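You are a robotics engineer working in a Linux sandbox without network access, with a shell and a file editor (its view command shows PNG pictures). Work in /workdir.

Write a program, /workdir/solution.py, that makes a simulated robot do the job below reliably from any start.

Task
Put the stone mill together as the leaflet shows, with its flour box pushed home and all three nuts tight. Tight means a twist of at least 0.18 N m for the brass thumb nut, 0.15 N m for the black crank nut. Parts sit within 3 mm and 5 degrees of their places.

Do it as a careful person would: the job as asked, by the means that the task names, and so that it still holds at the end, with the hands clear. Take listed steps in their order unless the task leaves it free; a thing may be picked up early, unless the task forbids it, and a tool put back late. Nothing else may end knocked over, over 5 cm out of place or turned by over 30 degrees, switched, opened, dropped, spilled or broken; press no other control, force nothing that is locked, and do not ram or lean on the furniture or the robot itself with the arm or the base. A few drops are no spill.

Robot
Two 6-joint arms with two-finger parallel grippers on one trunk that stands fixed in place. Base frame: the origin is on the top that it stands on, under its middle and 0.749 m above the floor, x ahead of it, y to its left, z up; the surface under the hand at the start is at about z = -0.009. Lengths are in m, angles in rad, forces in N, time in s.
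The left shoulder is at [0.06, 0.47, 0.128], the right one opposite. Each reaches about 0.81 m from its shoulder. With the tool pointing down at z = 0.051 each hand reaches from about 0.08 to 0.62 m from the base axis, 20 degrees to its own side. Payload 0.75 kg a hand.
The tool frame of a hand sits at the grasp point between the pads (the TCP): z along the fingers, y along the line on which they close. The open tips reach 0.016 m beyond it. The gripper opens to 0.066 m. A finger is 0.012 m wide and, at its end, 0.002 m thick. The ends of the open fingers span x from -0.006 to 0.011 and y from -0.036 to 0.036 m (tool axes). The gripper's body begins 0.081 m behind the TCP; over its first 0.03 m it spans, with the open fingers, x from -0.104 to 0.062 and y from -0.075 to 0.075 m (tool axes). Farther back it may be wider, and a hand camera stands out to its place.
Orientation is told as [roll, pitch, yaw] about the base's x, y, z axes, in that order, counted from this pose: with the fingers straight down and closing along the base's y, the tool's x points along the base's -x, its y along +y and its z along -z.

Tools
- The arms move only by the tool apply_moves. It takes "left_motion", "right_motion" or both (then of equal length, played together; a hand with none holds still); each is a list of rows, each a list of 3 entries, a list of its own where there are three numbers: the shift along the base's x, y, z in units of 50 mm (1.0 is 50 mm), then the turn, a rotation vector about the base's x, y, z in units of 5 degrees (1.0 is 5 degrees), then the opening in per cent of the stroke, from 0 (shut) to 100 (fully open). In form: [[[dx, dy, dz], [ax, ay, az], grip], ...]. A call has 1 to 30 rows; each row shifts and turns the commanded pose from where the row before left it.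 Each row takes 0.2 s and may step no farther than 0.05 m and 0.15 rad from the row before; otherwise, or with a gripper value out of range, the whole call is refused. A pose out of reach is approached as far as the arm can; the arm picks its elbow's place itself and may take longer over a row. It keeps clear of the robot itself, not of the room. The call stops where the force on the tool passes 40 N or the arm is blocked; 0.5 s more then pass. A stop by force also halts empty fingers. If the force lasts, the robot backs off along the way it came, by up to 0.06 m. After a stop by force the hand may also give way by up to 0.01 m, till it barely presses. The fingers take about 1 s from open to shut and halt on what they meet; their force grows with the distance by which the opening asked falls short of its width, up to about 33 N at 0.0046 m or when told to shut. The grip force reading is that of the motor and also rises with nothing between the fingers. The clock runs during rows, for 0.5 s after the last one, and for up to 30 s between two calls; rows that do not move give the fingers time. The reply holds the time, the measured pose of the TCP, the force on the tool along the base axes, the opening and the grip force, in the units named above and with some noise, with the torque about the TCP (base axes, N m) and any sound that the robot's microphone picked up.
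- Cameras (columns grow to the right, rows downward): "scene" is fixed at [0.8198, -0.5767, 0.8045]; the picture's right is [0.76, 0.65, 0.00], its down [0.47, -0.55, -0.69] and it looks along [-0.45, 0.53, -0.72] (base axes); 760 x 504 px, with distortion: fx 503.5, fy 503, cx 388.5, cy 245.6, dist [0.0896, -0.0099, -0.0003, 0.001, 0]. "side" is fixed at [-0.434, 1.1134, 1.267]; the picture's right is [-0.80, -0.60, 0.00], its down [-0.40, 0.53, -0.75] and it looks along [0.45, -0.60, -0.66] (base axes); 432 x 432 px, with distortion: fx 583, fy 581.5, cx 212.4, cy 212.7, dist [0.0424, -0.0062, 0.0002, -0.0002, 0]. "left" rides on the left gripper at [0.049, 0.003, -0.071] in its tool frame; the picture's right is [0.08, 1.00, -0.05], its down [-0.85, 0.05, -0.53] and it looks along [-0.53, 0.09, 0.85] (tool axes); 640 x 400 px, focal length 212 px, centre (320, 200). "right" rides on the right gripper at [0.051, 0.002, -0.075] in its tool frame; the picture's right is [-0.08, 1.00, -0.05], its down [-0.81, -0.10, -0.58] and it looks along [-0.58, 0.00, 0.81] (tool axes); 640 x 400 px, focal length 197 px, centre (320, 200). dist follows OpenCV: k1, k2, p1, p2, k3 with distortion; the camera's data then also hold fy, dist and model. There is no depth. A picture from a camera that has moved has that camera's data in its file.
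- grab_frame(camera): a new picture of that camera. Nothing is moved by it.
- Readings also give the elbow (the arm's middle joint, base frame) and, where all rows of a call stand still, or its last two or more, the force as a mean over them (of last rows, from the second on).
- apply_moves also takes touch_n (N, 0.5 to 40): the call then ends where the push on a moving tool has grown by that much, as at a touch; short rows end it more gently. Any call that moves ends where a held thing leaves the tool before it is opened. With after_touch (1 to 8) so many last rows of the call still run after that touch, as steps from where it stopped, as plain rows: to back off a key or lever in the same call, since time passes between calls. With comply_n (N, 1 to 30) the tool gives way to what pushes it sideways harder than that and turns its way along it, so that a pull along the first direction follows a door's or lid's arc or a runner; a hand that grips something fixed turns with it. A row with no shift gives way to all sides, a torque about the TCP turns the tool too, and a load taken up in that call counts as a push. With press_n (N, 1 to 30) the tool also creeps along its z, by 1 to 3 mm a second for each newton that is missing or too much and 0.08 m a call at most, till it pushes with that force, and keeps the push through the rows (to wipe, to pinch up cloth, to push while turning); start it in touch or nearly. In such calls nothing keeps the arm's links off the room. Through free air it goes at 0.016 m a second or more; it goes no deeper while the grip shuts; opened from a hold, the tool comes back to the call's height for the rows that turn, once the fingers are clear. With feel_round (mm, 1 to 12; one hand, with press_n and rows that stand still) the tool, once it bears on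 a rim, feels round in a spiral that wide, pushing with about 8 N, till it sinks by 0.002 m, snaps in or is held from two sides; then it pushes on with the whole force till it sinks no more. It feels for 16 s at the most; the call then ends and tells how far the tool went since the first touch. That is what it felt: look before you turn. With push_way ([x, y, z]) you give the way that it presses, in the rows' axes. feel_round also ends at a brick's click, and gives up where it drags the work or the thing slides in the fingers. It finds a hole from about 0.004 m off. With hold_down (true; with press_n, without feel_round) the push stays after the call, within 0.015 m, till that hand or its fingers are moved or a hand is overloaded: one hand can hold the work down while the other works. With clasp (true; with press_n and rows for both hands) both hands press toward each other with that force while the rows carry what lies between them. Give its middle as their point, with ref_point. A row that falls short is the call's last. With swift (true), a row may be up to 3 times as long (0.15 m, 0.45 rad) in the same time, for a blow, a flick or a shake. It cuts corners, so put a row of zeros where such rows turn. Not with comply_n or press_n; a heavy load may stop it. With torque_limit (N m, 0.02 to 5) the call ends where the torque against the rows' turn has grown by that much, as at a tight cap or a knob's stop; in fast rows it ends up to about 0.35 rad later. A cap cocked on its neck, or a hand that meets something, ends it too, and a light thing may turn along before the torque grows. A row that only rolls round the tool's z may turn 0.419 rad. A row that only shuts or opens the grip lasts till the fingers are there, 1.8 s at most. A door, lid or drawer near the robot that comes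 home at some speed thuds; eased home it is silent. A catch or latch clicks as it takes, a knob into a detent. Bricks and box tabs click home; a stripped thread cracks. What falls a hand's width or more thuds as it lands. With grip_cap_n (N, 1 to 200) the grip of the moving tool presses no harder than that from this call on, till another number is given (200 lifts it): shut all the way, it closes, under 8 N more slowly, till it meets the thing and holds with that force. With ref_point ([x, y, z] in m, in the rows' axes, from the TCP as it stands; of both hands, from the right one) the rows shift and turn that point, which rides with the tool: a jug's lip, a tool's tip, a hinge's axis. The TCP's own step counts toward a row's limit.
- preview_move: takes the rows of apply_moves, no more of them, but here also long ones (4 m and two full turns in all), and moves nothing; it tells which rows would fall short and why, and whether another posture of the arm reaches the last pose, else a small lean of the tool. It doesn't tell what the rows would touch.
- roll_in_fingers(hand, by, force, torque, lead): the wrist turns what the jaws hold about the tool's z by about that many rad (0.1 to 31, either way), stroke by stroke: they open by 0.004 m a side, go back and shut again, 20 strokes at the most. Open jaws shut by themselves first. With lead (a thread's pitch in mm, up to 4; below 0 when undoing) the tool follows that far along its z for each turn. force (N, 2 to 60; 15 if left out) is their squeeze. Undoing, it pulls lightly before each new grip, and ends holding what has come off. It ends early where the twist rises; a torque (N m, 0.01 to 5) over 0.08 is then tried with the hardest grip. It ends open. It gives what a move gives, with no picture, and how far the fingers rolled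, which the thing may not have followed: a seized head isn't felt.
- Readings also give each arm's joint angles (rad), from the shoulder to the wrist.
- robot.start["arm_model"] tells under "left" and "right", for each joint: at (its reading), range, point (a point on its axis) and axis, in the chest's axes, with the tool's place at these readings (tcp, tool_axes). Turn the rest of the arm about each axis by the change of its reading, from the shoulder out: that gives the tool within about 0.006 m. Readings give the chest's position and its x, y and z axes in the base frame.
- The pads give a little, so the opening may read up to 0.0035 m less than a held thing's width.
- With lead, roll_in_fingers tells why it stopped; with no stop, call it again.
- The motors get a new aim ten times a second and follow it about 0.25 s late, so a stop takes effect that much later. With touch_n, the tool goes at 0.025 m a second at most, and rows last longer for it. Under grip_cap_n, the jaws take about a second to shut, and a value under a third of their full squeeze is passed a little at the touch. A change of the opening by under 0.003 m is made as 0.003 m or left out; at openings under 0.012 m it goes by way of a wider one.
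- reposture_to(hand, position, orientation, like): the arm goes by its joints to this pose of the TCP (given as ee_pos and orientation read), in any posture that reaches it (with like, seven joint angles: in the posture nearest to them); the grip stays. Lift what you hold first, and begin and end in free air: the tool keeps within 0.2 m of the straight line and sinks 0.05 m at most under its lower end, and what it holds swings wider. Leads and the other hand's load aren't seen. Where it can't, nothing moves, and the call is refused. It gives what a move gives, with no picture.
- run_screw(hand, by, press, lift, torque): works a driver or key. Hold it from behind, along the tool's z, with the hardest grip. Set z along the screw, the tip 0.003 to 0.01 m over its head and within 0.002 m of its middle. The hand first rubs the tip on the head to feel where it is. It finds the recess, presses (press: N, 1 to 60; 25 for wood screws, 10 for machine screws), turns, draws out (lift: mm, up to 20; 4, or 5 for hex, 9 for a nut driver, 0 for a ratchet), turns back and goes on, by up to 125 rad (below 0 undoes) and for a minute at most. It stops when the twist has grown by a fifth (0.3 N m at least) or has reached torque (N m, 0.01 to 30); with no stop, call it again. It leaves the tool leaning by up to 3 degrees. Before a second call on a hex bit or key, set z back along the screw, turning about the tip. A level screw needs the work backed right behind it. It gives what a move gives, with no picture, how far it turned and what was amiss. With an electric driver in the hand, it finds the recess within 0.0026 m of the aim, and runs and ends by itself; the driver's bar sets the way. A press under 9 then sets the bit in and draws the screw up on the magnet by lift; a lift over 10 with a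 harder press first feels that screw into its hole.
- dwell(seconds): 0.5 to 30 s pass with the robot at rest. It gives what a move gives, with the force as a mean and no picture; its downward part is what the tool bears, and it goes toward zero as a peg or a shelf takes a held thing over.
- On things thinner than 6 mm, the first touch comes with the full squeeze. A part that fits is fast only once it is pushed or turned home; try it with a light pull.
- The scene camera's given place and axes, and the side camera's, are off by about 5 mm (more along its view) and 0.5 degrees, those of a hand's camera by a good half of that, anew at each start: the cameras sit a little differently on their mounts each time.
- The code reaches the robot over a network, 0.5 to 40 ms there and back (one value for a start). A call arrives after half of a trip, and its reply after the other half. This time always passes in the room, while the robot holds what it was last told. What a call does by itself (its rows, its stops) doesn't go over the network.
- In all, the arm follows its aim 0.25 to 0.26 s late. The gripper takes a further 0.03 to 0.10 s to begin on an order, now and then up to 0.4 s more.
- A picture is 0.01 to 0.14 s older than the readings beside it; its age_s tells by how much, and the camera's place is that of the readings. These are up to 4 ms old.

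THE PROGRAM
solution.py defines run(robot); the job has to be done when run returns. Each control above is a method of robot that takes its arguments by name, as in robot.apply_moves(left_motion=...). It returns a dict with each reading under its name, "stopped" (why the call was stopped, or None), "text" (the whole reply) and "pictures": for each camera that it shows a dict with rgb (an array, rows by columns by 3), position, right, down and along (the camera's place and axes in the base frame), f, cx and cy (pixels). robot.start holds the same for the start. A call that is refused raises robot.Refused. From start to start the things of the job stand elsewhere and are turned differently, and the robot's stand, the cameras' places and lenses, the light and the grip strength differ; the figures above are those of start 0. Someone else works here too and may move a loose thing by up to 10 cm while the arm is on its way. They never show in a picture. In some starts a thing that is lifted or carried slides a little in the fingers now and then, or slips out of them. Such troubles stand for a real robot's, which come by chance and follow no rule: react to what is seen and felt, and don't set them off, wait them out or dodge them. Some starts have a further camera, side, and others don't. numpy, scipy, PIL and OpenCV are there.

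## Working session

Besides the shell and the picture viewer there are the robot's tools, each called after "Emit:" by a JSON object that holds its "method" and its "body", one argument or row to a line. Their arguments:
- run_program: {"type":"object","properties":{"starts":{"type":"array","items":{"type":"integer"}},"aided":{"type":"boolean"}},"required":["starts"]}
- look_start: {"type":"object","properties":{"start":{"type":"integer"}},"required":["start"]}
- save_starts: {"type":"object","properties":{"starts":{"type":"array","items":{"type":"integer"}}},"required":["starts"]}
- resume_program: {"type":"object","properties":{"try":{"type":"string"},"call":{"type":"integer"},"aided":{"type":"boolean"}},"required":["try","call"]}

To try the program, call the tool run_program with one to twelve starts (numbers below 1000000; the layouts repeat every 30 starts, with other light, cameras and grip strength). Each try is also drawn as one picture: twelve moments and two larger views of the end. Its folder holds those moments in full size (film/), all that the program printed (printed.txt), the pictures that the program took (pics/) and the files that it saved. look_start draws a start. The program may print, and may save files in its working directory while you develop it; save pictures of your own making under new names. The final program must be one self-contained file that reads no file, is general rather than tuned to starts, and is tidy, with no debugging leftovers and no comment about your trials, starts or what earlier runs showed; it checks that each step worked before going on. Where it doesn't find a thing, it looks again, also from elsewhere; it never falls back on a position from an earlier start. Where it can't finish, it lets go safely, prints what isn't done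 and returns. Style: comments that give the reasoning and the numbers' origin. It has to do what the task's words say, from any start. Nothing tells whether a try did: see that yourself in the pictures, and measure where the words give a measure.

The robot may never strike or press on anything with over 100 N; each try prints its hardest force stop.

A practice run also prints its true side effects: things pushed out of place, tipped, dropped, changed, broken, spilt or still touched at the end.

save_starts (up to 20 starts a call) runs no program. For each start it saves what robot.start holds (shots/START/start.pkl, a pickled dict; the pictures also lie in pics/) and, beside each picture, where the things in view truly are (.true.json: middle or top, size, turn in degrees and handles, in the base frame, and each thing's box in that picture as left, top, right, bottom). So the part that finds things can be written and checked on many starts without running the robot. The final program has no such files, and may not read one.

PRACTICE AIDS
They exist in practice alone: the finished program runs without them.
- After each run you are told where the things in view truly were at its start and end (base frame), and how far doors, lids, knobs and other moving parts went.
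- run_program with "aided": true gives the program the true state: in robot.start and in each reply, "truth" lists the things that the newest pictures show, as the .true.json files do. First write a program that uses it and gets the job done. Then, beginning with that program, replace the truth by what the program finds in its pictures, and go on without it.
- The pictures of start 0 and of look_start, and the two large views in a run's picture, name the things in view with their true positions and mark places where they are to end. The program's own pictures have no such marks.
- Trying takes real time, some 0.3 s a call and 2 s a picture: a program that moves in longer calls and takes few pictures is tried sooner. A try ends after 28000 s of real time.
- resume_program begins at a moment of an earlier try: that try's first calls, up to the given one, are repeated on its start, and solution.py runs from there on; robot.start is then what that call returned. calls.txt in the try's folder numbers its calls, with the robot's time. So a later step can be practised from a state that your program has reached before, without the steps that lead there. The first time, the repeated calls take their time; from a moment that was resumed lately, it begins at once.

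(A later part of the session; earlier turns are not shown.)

Emit:
{"method": "run_program", "body": {
  "starts": [120,122,123,124,128,129,132,137,140,143,144,146],
  "aided": true
}}

```text
start 120: the program ran to its end; ended at 1193 s after 600 calls; force stops 0; side effects: none; picture: runs/023_start120/film.png
truly, at the start (base frame, m): flour box middle [0.604, 0.006, 0.011], turned -133.0 degrees; brass bush middle [0.44, -0.2, 0.003], turned 37.0 degrees; grey bed stone middle [0.32, -0.365, -0.001], turned 54.0 degrees; steel spindle middle [0.475, -0.097, 0.072], turned -111.0 degrees; beige runner stone middle [0.11, -0.035, 0.001], turned 163.0 degrees; stone casing middle [0.222, 0.402, 0.014], turned 19.0 degrees; wooden hopper middle [0.337, -0.079, 0.013], turned -36.0 degrees; black pillar middle [0.466, 0.071, 0.014], turned 143.0 degrees; black pillar middle [0.232, 0.197, 0.014], turned 14.0 degrees; green bridge middle [0.319, -0.226, -0.004], turned 154.0 degrees; orange crank middle [0.531, -0.348, 0.018], turned 5.0 degrees; brass thumb nut middle [0.128, -0.279, -0.001], turned -39.0 degrees; brass thumb nut middle [0.268, 0.054, -0.001], turned -40.0 degrees; black crank nut middle [0.311, 0.251, 0.0], turned 162.0 degrees; spindle block middle [0.475, -0.097, 0.004], turned -75.0 degrees
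truly, at the end (base frame, m): flour box middle [0.314, 0.062, 0.02], turned -86.0 degrees; grey bed stone middle [0.372, 0.066, 0.067], turned 92.0 degrees; steel spindle middle [0.373, 0.066, 0.126], turned -93.0 degrees; beige runner stone middle [0.11, -0.035, 0.001], turned 163.0 degrees; stone casing middle [0.222, 0.402, 0.014], turned 19.0 degrees; wooden hopper middle [0.337, -0.079, 0.013], turned -36.0 degrees; black pillar middle [0.466, 0.071, 0.014], turned 143.0 degrees; black pillar middle [0.232, 0.197, 0.014], turned 14.0 degrees; green bridge middle [0.319, -0.226, -0.004], turned 154.0 degrees; orange crank middle [0.531, -0.348, 0.018], turned 5.0 degrees; brass thumb nut middle [0.128, -0.279, -0.001], turned -39.0 degrees; brass thumb nut middle [0.185, 0.314, -0.001], turned 32.0 degrees; black crank nut middle [0.311, 0.251, 0.0], turned 162.0 degrees
At the bed: the bed lies otherwise than planned.
At the spindle: the spindle lies otherwise than planned.
At the runner: the runner lies otherwise than planned.
At the runner: the runner lies otherwise than planned.
At the runner: the runner lies otherwise than planned.
At the runner: the runner lies otherwise than planned.
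At the runner: the runner lies otherwise than planned.
At the runner: the runner lies otherwise than planned.
At the runner: the runner lies otherwise than planned.
At the runner: the runner lies otherwise than planned.
Stopped, since the runner has failed eight times. Not done: runner, casing, hopper, pillar, pillar, bridge, thumb nut, thumb nut, crank, crank nut.

start 122: the program ran to its end; ended at 2558 s after 1439 calls; force stops 13, the hardest at 40 N; side effects: none; picture: runs/023_start122/film.png
truly, at the start (base frame, m): flour box middle [0.402, 0.196, 0.015], turned 17.0 degrees; brass bush middle [0.299, 0.053, 0.008], turned -144.0 degrees; grey bed stone middle [0.141, -0.046, 0.004], turned 80.0 degrees; steel spindle middle [0.453, -0.29, 0.072], turned -166.0 degrees; beige runner stone middle [0.246, -0.031, 0.005], turned 67.0 degrees; stone casing middle [0.198, 0.24, 0.017], turned -132.0 degrees; wooden hopper middle [0.506, -0.138, 0.017], turned -69.0 degrees; black pillar middle [0.444, 0.09, 0.017], turned 168.0 degrees; black pillar middle [0.36, 0.308, 0.017], turned 130.0 degrees; green bridge middle [0.293, -0.322, 0.001], turned 30.0 degrees; orange crank middle [0.152, -0.608, 0.021], turned 78.0 degrees; brass thumb nut middle [0.43, -0.468, 0.003], turned 170.0 degrees; brass thumb nut middle [0.239, -0.155, 0.003], turned 10.0 degrees; black crank nut middle [0.246, -0.493, 0.005], turned 174.0 degrees; spindle block middle [0.453, -0.29, 0.009], turned -104.0 degrees; leaflet middle [0.609, 0.192, 0.123], turned -90.0 degrees
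truly, at the end (base frame, m): flour box middle [0.248, -0.115, 0.031], turned -90.0 degrees; brass bush middle [0.333, -0.114, 0.06], turned 81.0 degrees; grey bed stone middle [0.332, -0.114, 0.068], turned 92.0 degrees; steel spindle middle [0.333, -0.114, 0.123], turned -88.0 degrees; beige runner stone middle [0.333, -0.114, 0.084], turned -178.0 degrees; stone casing middle [0.333, -0.114, 0.081], turned -88.0 degrees; wooden hopper middle [0.334, -0.113, 0.116], turned -70.0 degrees; black pillar middle [0.334, -0.169, 0.124], turned -132.0 degrees; black pillar middle [0.331, -0.06, 0.124], turned 113.0 degrees; green bridge middle [0.333, -0.114, 0.15], turned 92.0 degrees; orange crank middle [0.152, -0.608, 0.021], turned 78.0 degrees; brass thumb nut middle [0.328, -0.072, 0.165], turned -165.0 degrees; brass thumb nut middle [0.334, -0.169, 0.162], turned 97.0 degrees; black crank nut middle [0.246, -0.493, 0.005], turned 174.0 degrees; spindle block middle [0.451, -0.29, 0.009], turned -104.0 degrees
At the box: the bed lies otherwise than planned.
At the box: the box isn't where it was.
At the box: the box doesn't go in.
At the box: the left arm was stopped on its way.
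At the box: the box doesn't go in.
At the box: the box slipped out of the fingers.
At the box: the box lies otherwise than planned.
At the box: the box lies otherwise than planned.
At the bush: the bush doesn't go on.
At the spindle: the spindle lies otherwise than planned.
At the runner: the runner lies otherwise than planned.
At the thumb nut: the thumb nut slipped out of the fingers.
At the thumb nut: the thumb nut isn't where it was.
Stopped, since this is nowhere to be seen: thumb nut. Not done: thumb nut, crank, crank nut.

start 123: the program ran to its end; ended at 2572 s after 1412 calls; force stops 0; side effects: mill knob is still touched; picture: runs/023_start123/film.png
truly, at the start (base frame, m): flour box middle [0.401, 0.184, 0.013], turned 66.0 degrees; brass bush middle [0.488, 0.026, 0.006], turned 71.0 degrees; grey bed stone middle [0.226, -0.416, 0.002], turned -54.0 degrees; steel spindle middle [0.462, -0.164, 0.069], turned 110.0 degrees; beige runner stone middle [0.22, -0.05, 0.003], turned 1.0 degrees; stone casing middle [0.466, -0.269, 0.015], turned -106.0 degrees; wooden hopper middle [0.256, 0.156, 0.015], turned -136.0 degrees; black pillar middle [0.509, 0.15, 0.015], turned 30.0 degrees; black pillar middle [0.261, 0.037, 0.015], turned -173.0 degrees; green bridge middle [0.619, -0.071, -0.001], turned -76.0 degrees; orange crank middle [0.323, -0.193, 0.019], turned 97.0 degrees; brass thumb nut middle [0.21, -0.146, 0.002], turned -96.0 degrees; brass thumb nut middle [0.324, 0.318, 0.002], turned -72.0 degrees; black crank nut middle [0.261, -0.253, 0.003], turned 0.0 degrees; spindle block middle [0.462, -0.164, 0.007], turned -74.0 degrees; leaflet middle [0.641, 0.246, 0.129], turned -86.0 degrees
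truly, at the end (base frame, m): flour box middle [0.339, -0.041, 0.022], turned -87.0 degrees; grey bed stone middle [0.388, -0.038, 0.065], turned -86.0 degrees; steel spindle middle [0.389, -0.038, 0.119], turned 88.0 degrees; beige runner stone middle [0.388, -0.038, 0.081], turned -180.0 degrees; stone casing middle [0.389, -0.038, 0.078], turned -86.0 degrees; wooden hopper middle [0.388, -0.037, 0.112], turned -154.0 degrees; black pillar middle [0.384, 0.014, 0.12], turned -44.0 degrees; black pillar middle [0.392, -0.091, 0.12], turned -104.0 degrees; green bridge middle [0.389, -0.039, 0.145], turned -86.0 degrees; orange crank middle [0.394, -0.076, 0.195], turned -84.0 degrees; brass thumb nut middle [0.392, -0.091, 0.157], turned -164.0 degrees; brass thumb nut middle [0.384, 0.015, 0.157], turned -121.0 degrees; black crank nut middle [0.389, -0.039, 0.191], turned -126.0 degrees; spindle block middle [0.461, -0.167, 0.007], turned -74.0 degrees; leaflet middle [0.641, 0.246, 0.129], turned -86.0 degrees
At the box: the runner slipped out of the fingers.
At the bush: the bush doesn't go on.
At the bed: the bed lies otherwise than planned.
At the bridge: the bridge had to be dragged into reach.
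At the thumb nut: the thumb nut slipped out of the fingers.
At the thumb nut: the thumb nut doesn't go on.
At the thumb nut: the thumb nut slipped out of the fingers.
CRASH                     **options))
                                     ^^^^^^^^^^
  File "solution.py", line 2383, in call
    if time.time() - s.t0 > LIMIT: raise RuntimeError('out of real time')
                                   ^^^^^^^^^^^^^^^^^^^^^^^^^^^^^^^^^^^^^^
RuntimeError: out of real time

start 124: the program ran to its end; ended at 2487 s after 1316 calls; force stops 0; side effects: none; picture: runs/023_start124/film.png
truly, at the start (base frame, m): flour box middle [0.261, 0.496, 0.02], turned -37.0 degrees; brass bush middle [0.182, -0.009, 0.012], turned -111.0 degrees; grey bed stone middle [0.394, -0.17, 0.008], turned 84.0 degrees; steel spindle middle [0.456, -0.048, 0.081], turned -7.0 degrees; beige runner stone middle [0.091, 0.222, 0.009], turned -149.0 degrees; stone casing middle [0.355, 0.299, 0.022], turned -171.0 degrees; wooden hopper middle [0.306, -0.057, 0.022], turned 11.0 degrees; black pillar middle [0.249, 0.258, 0.022], turned 60.0 degrees; black pillar middle [0.391, 0.45, 0.022], turned 124.0 degrees; green bridge middle [0.462, 0.065, 0.004], turned 134.0 degrees; orange crank middle [0.087, -0.295, 0.026], turned 74.0 degrees; brass thumb nut middle [0.046, -0.088, 0.007], turned 87.0 degrees; brass thumb nut middle [0.414, -0.234, 0.007], turned 17.0 degrees; black crank nut middle [0.132, 0.293, 0.009], turned 81.0 degrees; spindle block middle [0.456, -0.048, 0.013], turned -42.0 degrees
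truly, at the end (base frame, m): flour box middle [0.271, 0.117, 0.029], turned -88.0 degrees; brass bush middle [0.326, 0.12, 0.068], turned -137.0 degrees; grey bed stone middle [0.327, 0.119, 0.077], turned -89.0 degrees; steel spindle middle [0.327, 0.12, 0.137], turned -7.0 degrees; beige runner stone middle [0.327, 0.12, 0.095], turned -4.0 degrees; stone casing middle [0.327, 0.119, 0.092], turned 92.0 degrees; wooden hopper middle [0.328, 0.118, 0.13], turned 5.0 degrees; black pillar middle [0.324, 0.178, 0.138], turned -153.0 degrees; black pillar middle [0.329, 0.061, 0.138], turned 80.0 degrees; green bridge middle [0.327, 0.12, 0.166], turned 93.0 degrees; orange crank middle [0.327, 0.078, 0.221], turned -90.0 degrees; brass thumb nut middle [0.324, 0.178, 0.179], turned 168.0 degrees; brass thumb nut middle [0.329, 0.061, 0.179], turned 88.0 degrees; black crank nut middle [0.327, 0.119, 0.217], turned 1.0 degrees; leaflet middle [0.606, 0.435, 0.136], turned -88.0 degrees
At the bush: the bush lies otherwise than planned.
At the runner: the runner lies otherwise than planned.
At the runner: the runner isn't where it was.
At the runner: the runner lies otherwise than planned.
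The mill is put together.

start 128: the program ran to its end; ended at 1872 s after 1206 calls; force stops 1, the hardest at 40 N; side effects: none; picture: runs/023_start128/film.png
truly, at the start (base frame, m): flour box middle [0.289, 0.447, 0.012], turned 171.0 degrees; brass bush middle [0.147, -0.126, 0.005], turned 125.0 degrees; grey bed stone middle [0.025, 0.172, 0.001], turned 113.0 degrees; steel spindle middle [0.521, -0.083, 0.067], turned -140.0 degrees; beige runner stone middle [0.301, -0.169, 0.002], turned 4.0 degrees; stone casing middle [0.268, 0.14, 0.014], turned 80.0 degrees; wooden hopper middle [0.494, -0.247, 0.014], turned -12.0 degrees; black pillar middle [0.412, 0.269, 0.014], turned 144.0 degrees; black pillar middle [0.267, 0.316, 0.014], turned -80.0 degrees; green bridge middle [0.134, -0.25, -0.002], turned -116.0 degrees; orange crank middle [0.44, -0.404, 0.018], turned -105.0 degrees; brass thumb nut middle [0.386, 0.332, 0.0], turned 43.0 degrees; brass thumb nut middle [0.207, -0.432, 0.0], turned 26.0 degrees; black crank nut middle [0.255, 0.018, 0.002], turned -53.0 degrees; spindle block middle [0.521, -0.083, 0.006], turned -101.0 degrees; leaflet middle [0.595, 0.28, 0.119], turned -76.0 degrees
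truly, at the end (base frame, m): flour box middle [0.306, 0.0, 0.02], turned -86.0 degrees; brass bush middle [0.226, 0.421, 0.003], turned 172.0 degrees; grey bed stone middle [0.025, 0.172, 0.001], turned 113.0 degrees; steel spindle middle [0.521, -0.083, 0.067], turned -140.0 degrees; beige runner stone middle [0.301, -0.169, 0.002], turned 4.0 degrees; stone casing middle [0.268, 0.14, 0.014], turned 80.0 degrees; wooden hopper middle [0.494, -0.247, 0.014], turned -12.0 degrees; black pillar middle [0.412, 0.269, 0.014], turned 144.0 degrees; black pillar middle [0.267, 0.316, 0.014], turned -80.0 degrees; green bridge middle [0.134, -0.25, -0.002], turned -116.0 degrees; orange crank middle [0.44, -0.404, 0.018], turned -105.0 degrees; brass thumb nut middle [0.386, 0.332, 0.0], turned 43.0 degrees; brass thumb nut middle [0.207, -0.432, 0.0], turned 26.0 degrees; black crank nut middle [0.227, 0.348, 0.002], turned 93.0 degrees; leaflet middle [0.595, 0.28, 0.119], turned -76.0 degrees
At the box: the box slipped out of the fingers.
At the bush: the bush doesn't go on.
At the bush: the bush doesn't go on.
At the bush: the bush slipped out of the fingers.
At the bush: the bush isn't where it was.
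At the bush: the bush isn't where it was.
At the bush: the bush isn't where it was.
At the bush: the bush isn't where it was.
At the bush: the bush isn't where it was.
Stopped, since the bush has failed eight times. Not done: bush, bed, spindle, runner, casing, hopper, pillar, pillar, bridge, thumb nut, thumb nut, crank, crank nut.

start 129: the program ran to its end; ended at 796 s after 477 calls; force stops 0; side effects: none; picture: runs/023_start129/film.png
truly, at the start (base frame, m): flour box middle [0.537, -0.044, 0.018], turned -131.0 degrees; brass bush middle [0.269, -0.05, 0.011], turned 40.0 degrees; grey bed stone middle [0.243, 0.338, 0.007], turned 28.0 degrees; steel spindle middle [0.414, -0.052, 0.073], turned -78.0 degrees; beige runner stone middle [0.205, 0.006, 0.008], turned 102.0 degrees; stone casing middle [0.51, 0.169, 0.02], turned -33.0 degrees; wooden hopper middle [0.186, 0.156, 0.02], turned 12.0 degrees; black pillar middle [0.301, 0.287, 0.02], turned 70.0 degrees; black pillar middle [0.087, 0.264, 0.02], turned 178.0 degrees; green bridge middle [0.206, -0.117, 0.004], turned 105.0 degrees; orange crank middle [0.453, -0.318, 0.024], turned 117.0 degrees; brass thumb nut middle [0.203, -0.229, 0.006], turned -21.0 degrees; brass thumb nut middle [0.108, -0.023, 0.006], turned 10.0 degrees; black crank nut middle [0.262, 0.466, 0.008], turned 48.0 degrees; spindle block middle [0.414, -0.052, 0.012], turned -74.0 degrees; leaflet middle [0.517, 0.493, 0.128], turned -73.0 degrees
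truly, at the end (base frame, m): flour box middle [0.28, -0.389, 0.018], turned -98.0 degrees; brass bush middle [0.269, -0.05, 0.011], turned 40.0 degrees; grey bed stone middle [0.243, 0.338, 0.007], turned 28.0 degrees; steel spindle middle [0.414, -0.052, 0.073], turned -78.0 degrees; beige runner stone middle [0.205, 0.006, 0.008], turned 102.0 degrees; stone casing middle [0.51, 0.169, 0.02], turned -33.0 degrees; wooden hopper middle [0.329, 0.419, 0.02], turned 72.0 degrees; black pillar middle [0.301, 0.287, 0.02], turned 70.0 degrees; black pillar middle [0.087, 0.264, 0.02], turned 178.0 degrees; green bridge middle [0.206, -0.117, 0.004], turned 105.0 degrees; orange crank middle [0.453, -0.318, 0.024], turned 117.0 degrees; brass thumb nut middle [0.203, -0.229, 0.006], turned -21.0 degrees; brass thumb nut middle [0.108, -0.023, 0.006], turned 10.0 degrees; black crank nut middle [0.262, 0.466, 0.008], turned 48.0 degrees; leaflet middle [0.517, 0.493, 0.128], turned -73.0 degrees
At the box: the box doesn't go in.
At the box: the box isn't where it was.
At the box: the box isn't where it was.
At the box: the box doesn't go in.
At the box: the box isn't where it was.
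At the box: the box doesn't go in.
At the box: the box doesn't go in.
At the box: the box isn't where it was.
Stopped, since the box has failed eight times. Not done: box, bush, bed, spindle, runner, casing, hopper, pillar, pillar, bridge, thumb nut, thumb nut, crank, crank nut.

start 132: the program ran to its end; ended at 2225 s after 1252 calls; force stops 0; side effects: none; picture: runs/023_start132/film.png
truly, at the start (base frame, m): flour box middle [0.524, -0.108, 0.015], turned -102.0 degrees; brass bush middle [0.167, -0.163, 0.007], turned -98.0 degrees; grey bed stone middle [0.24, 0.453, 0.003], turned -102.0 degrees; steel spindle middle [0.528, 0.077, 0.074], turned -11.0 degrees; beige runner stone middle [0.609, 0.022, 0.005], turned -147.0 degrees; stone casing middle [0.132, 0.157, 0.017], turned 162.0 degrees; wooden hopper middle [0.339, 0.483, 0.017], turned -179.0 degrees; black pillar middle [0.424, 0.598, 0.017], turned 73.0 degrees; black pillar middle [0.021, 0.321, 0.017], turned 34.0 degrees; green bridge middle [0.391, -0.311, 0.0], turned 154.0 degrees; orange crank middle [0.313, -0.166, 0.021], turned -87.0 degrees; brass thumb nut middle [0.231, -0.068, 0.003], turned 15.0 degrees; brass thumb nut middle [0.261, 0.62, 0.003], turned -70.0 degrees; black crank nut middle [0.322, -0.032, 0.004], turned 82.0 degrees; leaflet middle [0.597, 0.43, 0.138], turned -88.0 degrees; spindle block middle [0.528, 0.077, 0.008], turned -110.0 degrees
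truly, at the end (base frame, m): flour box middle [0.287, 0.14, 0.024], turned -87.0 degrees; brass bush middle [0.331, 0.143, 0.061], turned -116.0 degrees; grey bed stone middle [0.331, 0.142, 0.07], turned -87.0 degrees; steel spindle middle [0.331, 0.142, 0.127], turned -6.0 degrees; beige runner stone middle [0.332, 0.143, 0.087], turned -3.0 degrees; stone casing middle [0.331, 0.142, 0.084], turned 93.0 degrees; wooden hopper middle [0.331, 0.142, 0.12], turned 156.0 degrees; black pillar middle [0.327, 0.199, 0.128], turned -30.0 degrees; black pillar middle [0.334, 0.086, 0.128], turned -82.0 degrees; green bridge middle [0.331, 0.143, 0.155], turned 93.0 degrees; orange crank middle [0.332, 0.102, 0.208], turned -89.0 degrees; brass thumb nut middle [0.328, 0.199, 0.168], turned -139.0 degrees; brass thumb nut middle [0.334, 0.087, 0.168], turned 47.0 degrees; black crank nut middle [0.332, 0.141, 0.204], turned -3.0 degrees; leaflet middle [0.597, 0.43, 0.138], turned -88.0 degrees
At the box: the box doesn't go in.
At the bed: the bed lies otherwise than planned.
At the runner: the runner lies otherwise than planned.
At the bridge: the bridge slipped out of the fingers.
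The mill is put together.

start 137: the program ran to its end; ended at 1945 s after 981 calls; force stops 1, the hardest at 40 N; side effects: none; picture: runs/023_start137/film.png
truly, at the start (base frame, m): flour box middle [0.022, -0.231, 0.014], turned 49.0 degrees; brass bush middle [0.356, 0.118, 0.006], turned 159.0 degrees; grey bed stone middle [0.179, 0.22, 0.002], turned -143.0 degrees; steel spindle middle [0.171, -0.128, 0.07], turned -40.0 degrees; beige runner stone middle [0.019, 0.144, 0.003], turned 10.0 degrees; stone casing middle [0.375, 0.28, 0.016], turned -158.0 degrees; wooden hopper middle [0.601, 0.296, 0.015], turned 161.0 degrees; black pillar middle [0.486, 0.118, 0.016], turned -14.0 degrees; black pillar middle [0.32, -0.036, 0.016], turned 49.0 degrees; green bridge middle [0.293, -0.113, -0.001], turned 108.0 degrees; orange crank middle [-0.078, -0.053, 0.019], turned -42.0 degrees; brass thumb nut middle [0.073, -0.041, 0.002], turned -156.0 degrees; brass thumb nut middle [0.268, 0.238, 0.002], turned -44.0 degrees; black crank nut middle [0.07, 0.072, 0.003], turned 36.0 degrees; spindle block middle [0.171, -0.128, 0.007], turned -90.0 degrees; leaflet middle [0.661, 0.078, 0.121], turned -138.0 degrees
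truly, at the end (base frame, m): flour box middle [0.022, -0.231, 0.014], turned 49.0 degrees; brass bush middle [0.238, 0.078, 0.058], turned -58.0 degrees; grey bed stone middle [0.238, 0.079, 0.066], turned -141.0 degrees; steel spindle middle [0.238, 0.078, 0.121], turned -92.0 degrees; beige runner stone middle [0.238, 0.078, 0.082], turned -92.0 degrees; stone casing middle [0.238, 0.078, 0.079], turned 39.0 degrees; wooden hopper middle [0.238, 0.077, 0.114], turned 141.0 degrees; black pillar middle [0.196, 0.044, 0.121], turned -126.0 degrees; black pillar middle [0.28, 0.113, 0.121], turned -5.0 degrees; green bridge middle [0.238, 0.078, 0.147], turned 39.0 degrees; orange crank middle [-0.078, -0.053, 0.019], turned -42.0 degrees; brass thumb nut middle [0.28, 0.112, 0.159], turned 135.0 degrees; brass thumb nut middle [0.196, 0.044, 0.159], turned -70.0 degrees; black crank nut middle [0.07, 0.072, 0.003], turned 36.0 degrees; spindle block middle [0.169, -0.132, 0.007], turned -90.0 degrees
At the box: the bed lies otherwise than planned.
At the box: the bed lies otherwise than planned.
At the box: the bed lies otherwise than planned.
At the box: the bed lies otherwise than planned.
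At the box: the bed lies otherwise than planned.
At the box: the bed lies otherwise than planned.
At the box: the bed lies otherwise than planned.
At the box: the bed lies otherwise than planned.
At the spindle: the spindle lies otherwise than planned.
At the spindle: the spindle lies otherwise than planned.
At the runner: the runner lies otherwise than planned.
At the thumb nut: the thumb nut doesn't go on.
At the thumb nut: the thumb nut slipped out of the fingers.
At the crank: the left arm was stopped on its way.
At the crank: the right arm was stopped on its way.
At the crank: the right arm was stopped on its way.
At the crank: the right arm was stopped on its way.
At the crank: the right arm was stopped on its way.
At the crank: the right arm was stopped on its way.
At the crank: the right arm was stopped on its way.
At the crank: the right arm was stopped on its way.
Stopped, since the crank has failed eight times. Not done: crank, crank nut.

start 140: the program ran to its end; ended at 2734 s after 1568 calls; force stops 12, the hardest at 50 N; side effects: mill crank is still touched; mill knob is still touched; picture: runs/023_start140/film.png
truly, at the start (base frame, m): flour box middle [0.073, -0.258, 0.01], turned -71.0 degrees; brass bush middle [0.662, 0.143, 0.003], turned -19.0 degrees; grey bed stone middle [0.09, 0.213, -0.001], turned 39.0 degrees; steel spindle middle [0.198, 0.34, 0.065], turned -14.0 degrees; beige runner stone middle [0.306, -0.028, 0.0], turned -177.0 degrees; stone casing middle [0.492, 0.237, 0.012], turned -141.0 degrees; wooden hopper middle [0.063, 0.086, 0.012], turned -129.0 degrees; black pillar middle [0.171, -0.05, 0.012], turned -139.0 degrees; black pillar middle [-0.07, -0.148, 0.012], turned -39.0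 degrees; green bridge middle [0.403, 0.323, -0.004], turned 53.0 degrees; orange crank middle [0.5, 0.542, 0.016], turned 111.0 degrees; brass thumb nut middle [0.342, 0.237, -0.001], turned 140.0 degrees; brass thumb nut middle [0.556, 0.12, -0.001], turned -112.0 degrees; black crank nut middle [0.393, 0.492, 0.0], turned -170.0 degrees; spindle block middle [0.198, 0.34, 0.004], turned 40.0 degrees
truly, at the end (base frame, m): flour box middle [0.251, 0.133, 0.021], turned 46.0 degrees; brass bush middle [0.223, 0.16, 0.054], turned 24.0 degrees; grey bed stone middle [0.223, 0.16, 0.061], turned -135.0 degrees; steel spindle middle [0.222, 0.16, 0.116], turned -47.0 degrees; beige runner stone middle [0.222, 0.16, 0.078], turned -50.0 degrees; stone casing middle [0.223, 0.16, 0.075], turned 45.0 degrees; wooden hopper middle [0.223, 0.159, 0.109], turned -84.0 degrees; black pillar middle [0.26, 0.198, 0.116], turned 178.0 degrees; black pillar middle [0.185, 0.123, 0.116], turned -87.0 degrees; green bridge middle [0.223, 0.16, 0.142], turned -135.0 degrees; orange crank middle [0.249, 0.188, 0.19], turned 44.0 degrees; brass thumb nut middle [0.26, 0.198, 0.154], turned 28.0 degrees; brass thumb nut middle [0.186, 0.123, 0.154], turned 130.0 degrees; black crank nut middle [0.223, 0.16, 0.191], turned -155.0 degrees; spindle block middle [0.196, 0.341, 0.004], turned 40.0 degrees; leaflet middle [-0.209, 0.113, 0.123], turned 51.0 degrees
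At the box: the box doesn't go in.
At the box: the box doesn't go in.
At the box: the box doesn't go in.
At the box: the right arm was stopped on its way.
At the box: the box slipped out of the fingers.
At the box: the box lies otherwise than planned.
At the bush: the bush isn't where it was.
At the bush: the bush isn't where it was.
At the bed: the bed lies otherwise than planned.
At the spindle: the spindle lies otherwise than planned.
At the thumb nut: the thumb nut doesn't go on.
CRASH                     **options))
                                     ^^^^^^^^^^
  File "solution.py", line 2383, in call
    if time.time() - s.t0 > LIMIT: raise RuntimeError('out of real time')
                                   ^^^^^^^^^^^^^^^^^^^^^^^^^^^^^^^^^^^^^^
RuntimeError: out of real time

start 143: the program ran to its end; ended at 647 s after 348 calls; force stops 0; side effects: none; picture: runs/023_start143/film.png
truly, at the start (base frame, m): flour box middle [0.299, 0.474, 0.013], turned -147.0 degrees; brass bush middle [0.485, -0.07, 0.005], turned -165.0 degrees; grey bed stone middle [0.304, -0.132, 0.002], turned 144.0 degrees; steel spindle middle [0.388, -0.096, 0.069], turned -28.0 degrees; beige runner stone middle [0.25, 0.306, 0.003], turned 151.0 degrees; stone casing middle [0.143, -0.043, 0.015], turned 73.0 degrees; wooden hopper middle [0.004, -0.201, 0.015], turned -51.0 degrees; black pillar middle [0.175, 0.05, 0.015], turned -20.0 degrees; black pillar middle [0.154, 0.129, 0.015], turned -45.0 degrees; green bridge middle [0.451, 0.086, -0.001], turned 50.0 degrees; orange crank middle [0.496, -0.328, 0.019], turned 84.0 degrees; brass thumb nut middle [0.157, -0.301, 0.001], turned 98.0 degrees; brass thumb nut middle [0.567, -0.165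, 0.001], turned 40.0 degrees; black crank nut middle [0.254, -0.04, 0.003], turned 136.0 degrees; spindle block middle [0.388, -0.097, 0.006], turned -60.0 degrees; leaflet middle [0.56, 0.401, 0.122], turned -78.0 degrees
truly, at the end (base frame, m): flour box middle [0.299, 0.474, 0.013], turned -147.0 degrees; brass bush middle [0.485, -0.07, 0.005], turned -165.0 degrees; grey bed stone middle [0.304, -0.132, 0.002], turned 144.0 degrees; steel spindle middle [0.388, -0.096, 0.069], turned -28.0 degrees; beige runner stone middle [0.25, 0.306, 0.003], turned 151.0 degrees; stone casing middle [0.143, -0.043, 0.015], turned 73.0 degrees; wooden hopper middle [0.004, -0.201, 0.015], turned -51.0 degrees; black pillar middle [0.175, 0.05, 0.015], turned -20.0 degrees; black pillar middle [0.154, 0.129, 0.015], turned -45.0 degrees; green bridge middle [0.451, 0.086, -0.001], turned 50.0 degrees; orange crank middle [0.496, -0.328, 0.019], turned 84.0 degrees; brass thumb nut middle [0.157, -0.301, 0.001], turned 98.0 degrees; brass thumb nut middle [0.567, -0.165, 0.001], turned 40.0 degrees; black crank nut middle [0.254, -0.04, 0.003], turned 136.0 degrees; leaflet middle [0.56, 0.401, 0.122], turned -78.0 degrees
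Stopped, since this is nowhere to be seen: crank nut, thumb nut. Not done: box, bush, bed, spindle, runner, casing, hopper, pillar, pillar, bridge, thumb nut, thumb nut, crank, crank nut.

start 144: the program ran to its end; ended at 989 s after 570 calls; force stops 11, the hardest at 40 N; side effects: none; picture: runs/023_start144/film.png
truly, at the start (base frame, m): flour box middle [0.224, 0.325, 0.012], turned 22.0 degrees; brass bush middle [0.227, -0.488, 0.004], turned 115.0 degrees; grey bed stone middle [0.154, 0.119, 0.0], turned -56.0 degrees; steel spindle middle [0.505, -0.171, 0.068], turned -8.0 degrees; beige runner stone middle [0.475, -0.038, 0.002], turned 114.0 degrees; stone casing middle [0.447, 0.114, 0.014], turned 69.0 degrees; wooden hopper middle [0.217, -0.143, 0.013], turned 178.0 degrees; black pillar middle [0.222, -0.054, 0.014], turned 22.0 degrees; black pillar middle [0.255, 0.159, 0.014], turned 73.0 degrees; green bridge middle [0.164, -0.224, -0.003], turned 4.0 degrees; orange crank middle [0.452, -0.456, 0.018], turned 9.0 degrees; brass thumb nut middle [0.116, -0.008, 0.0], turned -66.0 degrees; brass thumb nut middle [0.403, -0.277, 0.0], turned 21.0 degrees; black crank nut middle [0.53, -0.271, 0.001], turned 7.0 degrees; spindle block middle [0.505, -0.171, 0.005], turned -100.0 degrees
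truly, at the end (base frame, m): flour box middle [0.296, -0.102, 0.029], turned -86.0 degrees; brass bush middle [0.227, -0.488, 0.004], turned 115.0 degrees; grey bed stone middle [0.154, 0.119, 0.0], turned -56.0 degrees; steel spindle middle [0.505, -0.171, 0.068], turned -8.0 degrees; beige runner stone middle [0.186, -0.315, 0.002], turned 60.0 degrees; stone casing middle [0.447, 0.114, 0.014], turned 69.0 degrees; wooden hopper middle [0.257, -0.385, 0.013], turned -166.0 degrees; black pillar middle [0.116, -0.279, 0.014], turned 7.0 degrees; black pillar middle [0.255, 0.159, 0.014], turned 73.0 degrees; green bridge middle [0.164, -0.224, -0.003], turned 4.0 degrees; orange crank middle [0.452, -0.456, 0.018], turned 9.0 degrees; brass thumb nut middle [0.116, -0.008, 0.0], turned -66.0 degrees; brass thumb nut middle [0.403, -0.277, 0.0], turned 21.0 degrees; black crank nut middle [0.53, -0.271, 0.001], turned 7.0 degrees
At the box: the runner lies otherwise than planned.
At the box: the box doesn't go in.
At the box: the box slipped out of the fingers.
Stopped, since this is nowhere to be seen: box. Not done: box, bush, bed, spindle, runner, casing, hopper, pillar, pillar, bridge, thumb nut, thumb nut, crank, crank nut.

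start 146: the program ran to its end; ended at 1038 s after 539 calls; force stops 0; side effects: none; picture: runs/023_start146/film.png
truly, at the start (base frame, m): flour box middle [0.329, 0.298, 0.015], turned -52.0 degrees; brass bush middle [0.295, 0.025, 0.007], turned 55.0 degrees; grey bed stone middle [0.223, -0.138, 0.003], turned 172.0 degrees; steel spindle middle [0.464, -0.038, 0.075], turned -113.0 degrees; beige runner stone middle [0.152, 0.253, 0.004], turned -57.0 degrees; stone casing middle [0.43, 0.483, 0.017], turned 146.0 degrees; wooden hopper middle [0.312, -0.141, 0.017], turned -78.0 degrees; black pillar middle [0.248, 0.249, 0.017], turned -117.0 degrees; black pillar middle [0.477, 0.122, 0.017], turned 152.0 degrees; green bridge middle [0.17, 0.086, 0.0], turned -144.0 degrees; orange crank middle [0.435, -0.264, 0.021], turned -150.0 degrees; brass thumb nut middle [0.446, -0.337, 0.002], turned -158.0 degrees; brass thumb nut middle [0.325, -0.239, 0.002], turned 30.0 degrees; black crank nut middle [0.203, 0.188, 0.004], turned -46.0 degrees; spindle block middle [0.464, -0.038, 0.008], turned -108.0 degrees
truly, at the end (base frame, m): flour box middle [0.35, 0.113, 0.025], turned -88.0 degrees; brass bush middle [0.396, 0.114, 0.063], turned -115.0 degrees; grey bed stone middle [0.396, 0.114, 0.071], turned 91.0 degrees; steel spindle middle [0.396, 0.114, 0.13], turned -92.0 degrees; beige runner stone middle [0.152, 0.253, 0.004], turned -57.0 degrees; stone casing middle [0.43, 0.483, 0.017], turned 146.0 degrees; wooden hopper middle [0.312, -0.141, 0.017], turned -78.0 degrees; black pillar middle [0.248, 0.249, 0.017], turned -117.0 degrees; black pillar middle [0.477, 0.122, 0.017], turned 152.0 degrees; green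 bridge middle [0.264, 0.417, 0.0], turned 75.0 degrees; orange crank middle [0.435, -0.264, 0.021], turned -150.0 degrees; brass thumb nut middle [0.446, -0.337, 0.002], turned -158.0 degrees; brass thumb nut middle [0.325, -0.239, 0.002], turned 30.0 degrees; black crank nut middle [0.203, 0.188, 0.004], turned -46.0 degrees; leaflet middle [0.657, 0.445, 0.134], turned -93.0 degrees
At the bed: the bed lies otherwise than planned.
At the runner: the runner lies otherwise than planned.
At the runner: the runner lies otherwise than planned.
At the runner: the runner lies otherwise than planned.
At the runner: the runner lies otherwise than planned.
At the runner: the runner lies otherwise than planned.
At the runner: the runner lies otherwise than planned.
At the runner: the runner lies otherwise than planned.
At the runner: the runner lies otherwise than planned.
Stopped, since the runner has failed eight times. Not done: runner, casing, hopper, pillar, pillar, bridge, thumb nut, thumb nut, crank, crank nut.
```

```bash
cd /workdir; ls; wc -l src/*.py dev/*.py; ls runs | tail -20; df -h /workdir | tail -1
```

```text
dev
pics
runs
shots
solution.py
src
start0
view
   237 src/a_geometry.py
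   142 src/b_parts.py
   242 src/c_vision.py
   330 src/d_arm.py
   197 src/e_bench.py
   156 src/f_mill.py
   201 src/g_survey.py
   152 src/h_plans.py
   154 src/i_hands.py
   160 src/j_fit.py
    58 src/k_box.py
   137 src/l_nuts.py
   198 src/m_job.py
    23 dev/closeups.py
    24 dev/cover.py
    22 dev/cover2.py
    42 dev/det.py
     8 dev/det2.py
     7 dev/det3.py
    37 dev/dry.py
     9 dev/dry2.py
     4 dev/dry3.py
     4 dev/ed.py
    31 dev/errmodel.py
    21 dev/errmodel2.py
     8 dev/far.py
    19 dev/fitbase.py
    23 dev/fitbase2.py
    25 dev/fitbase3.py
    24 dev/fitfing.py
    22 dev/fitparts.py
    20 dev/grip.py
    27 dev/head0.py
   189 dev/hooks.py
    25 dev/kin.py
     5 dev/leadplot.py
   145 dev/lib.py
     9 dev/mem.py
    21 dev/mock.py
    18 dev/mont.py
    27 dev/plantest.py
    12 dev/play.py
    12 dev/play2.py
    50 dev/shapes.py
    16 dev/spottest.py
    14 dev/stiff.py
     9 dev/stroketest.py
    10 dev/stuck.py
     9 dev/t.py
    10 dev/tab.py
    10 dev/truth.py
    36 dev/x_job.py
    11 dev/x_noise.py
    16 dev/x_one.py
    17 dev/x_survey.py
    41 dev/x_two.py
    35 dev/x_views.py
  3511 total
022_start38
022_start40
022_start41
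022_start47
022_start48
022_start50
022_start56
022_start58
023_start120
023_start122
023_start123
023_start124
023_start128
023_start129
023_start132
023_start137
023_start140
023_start143
023_start144
023_start146
/dev/vda        252G  3.6G   78G   5% /
```

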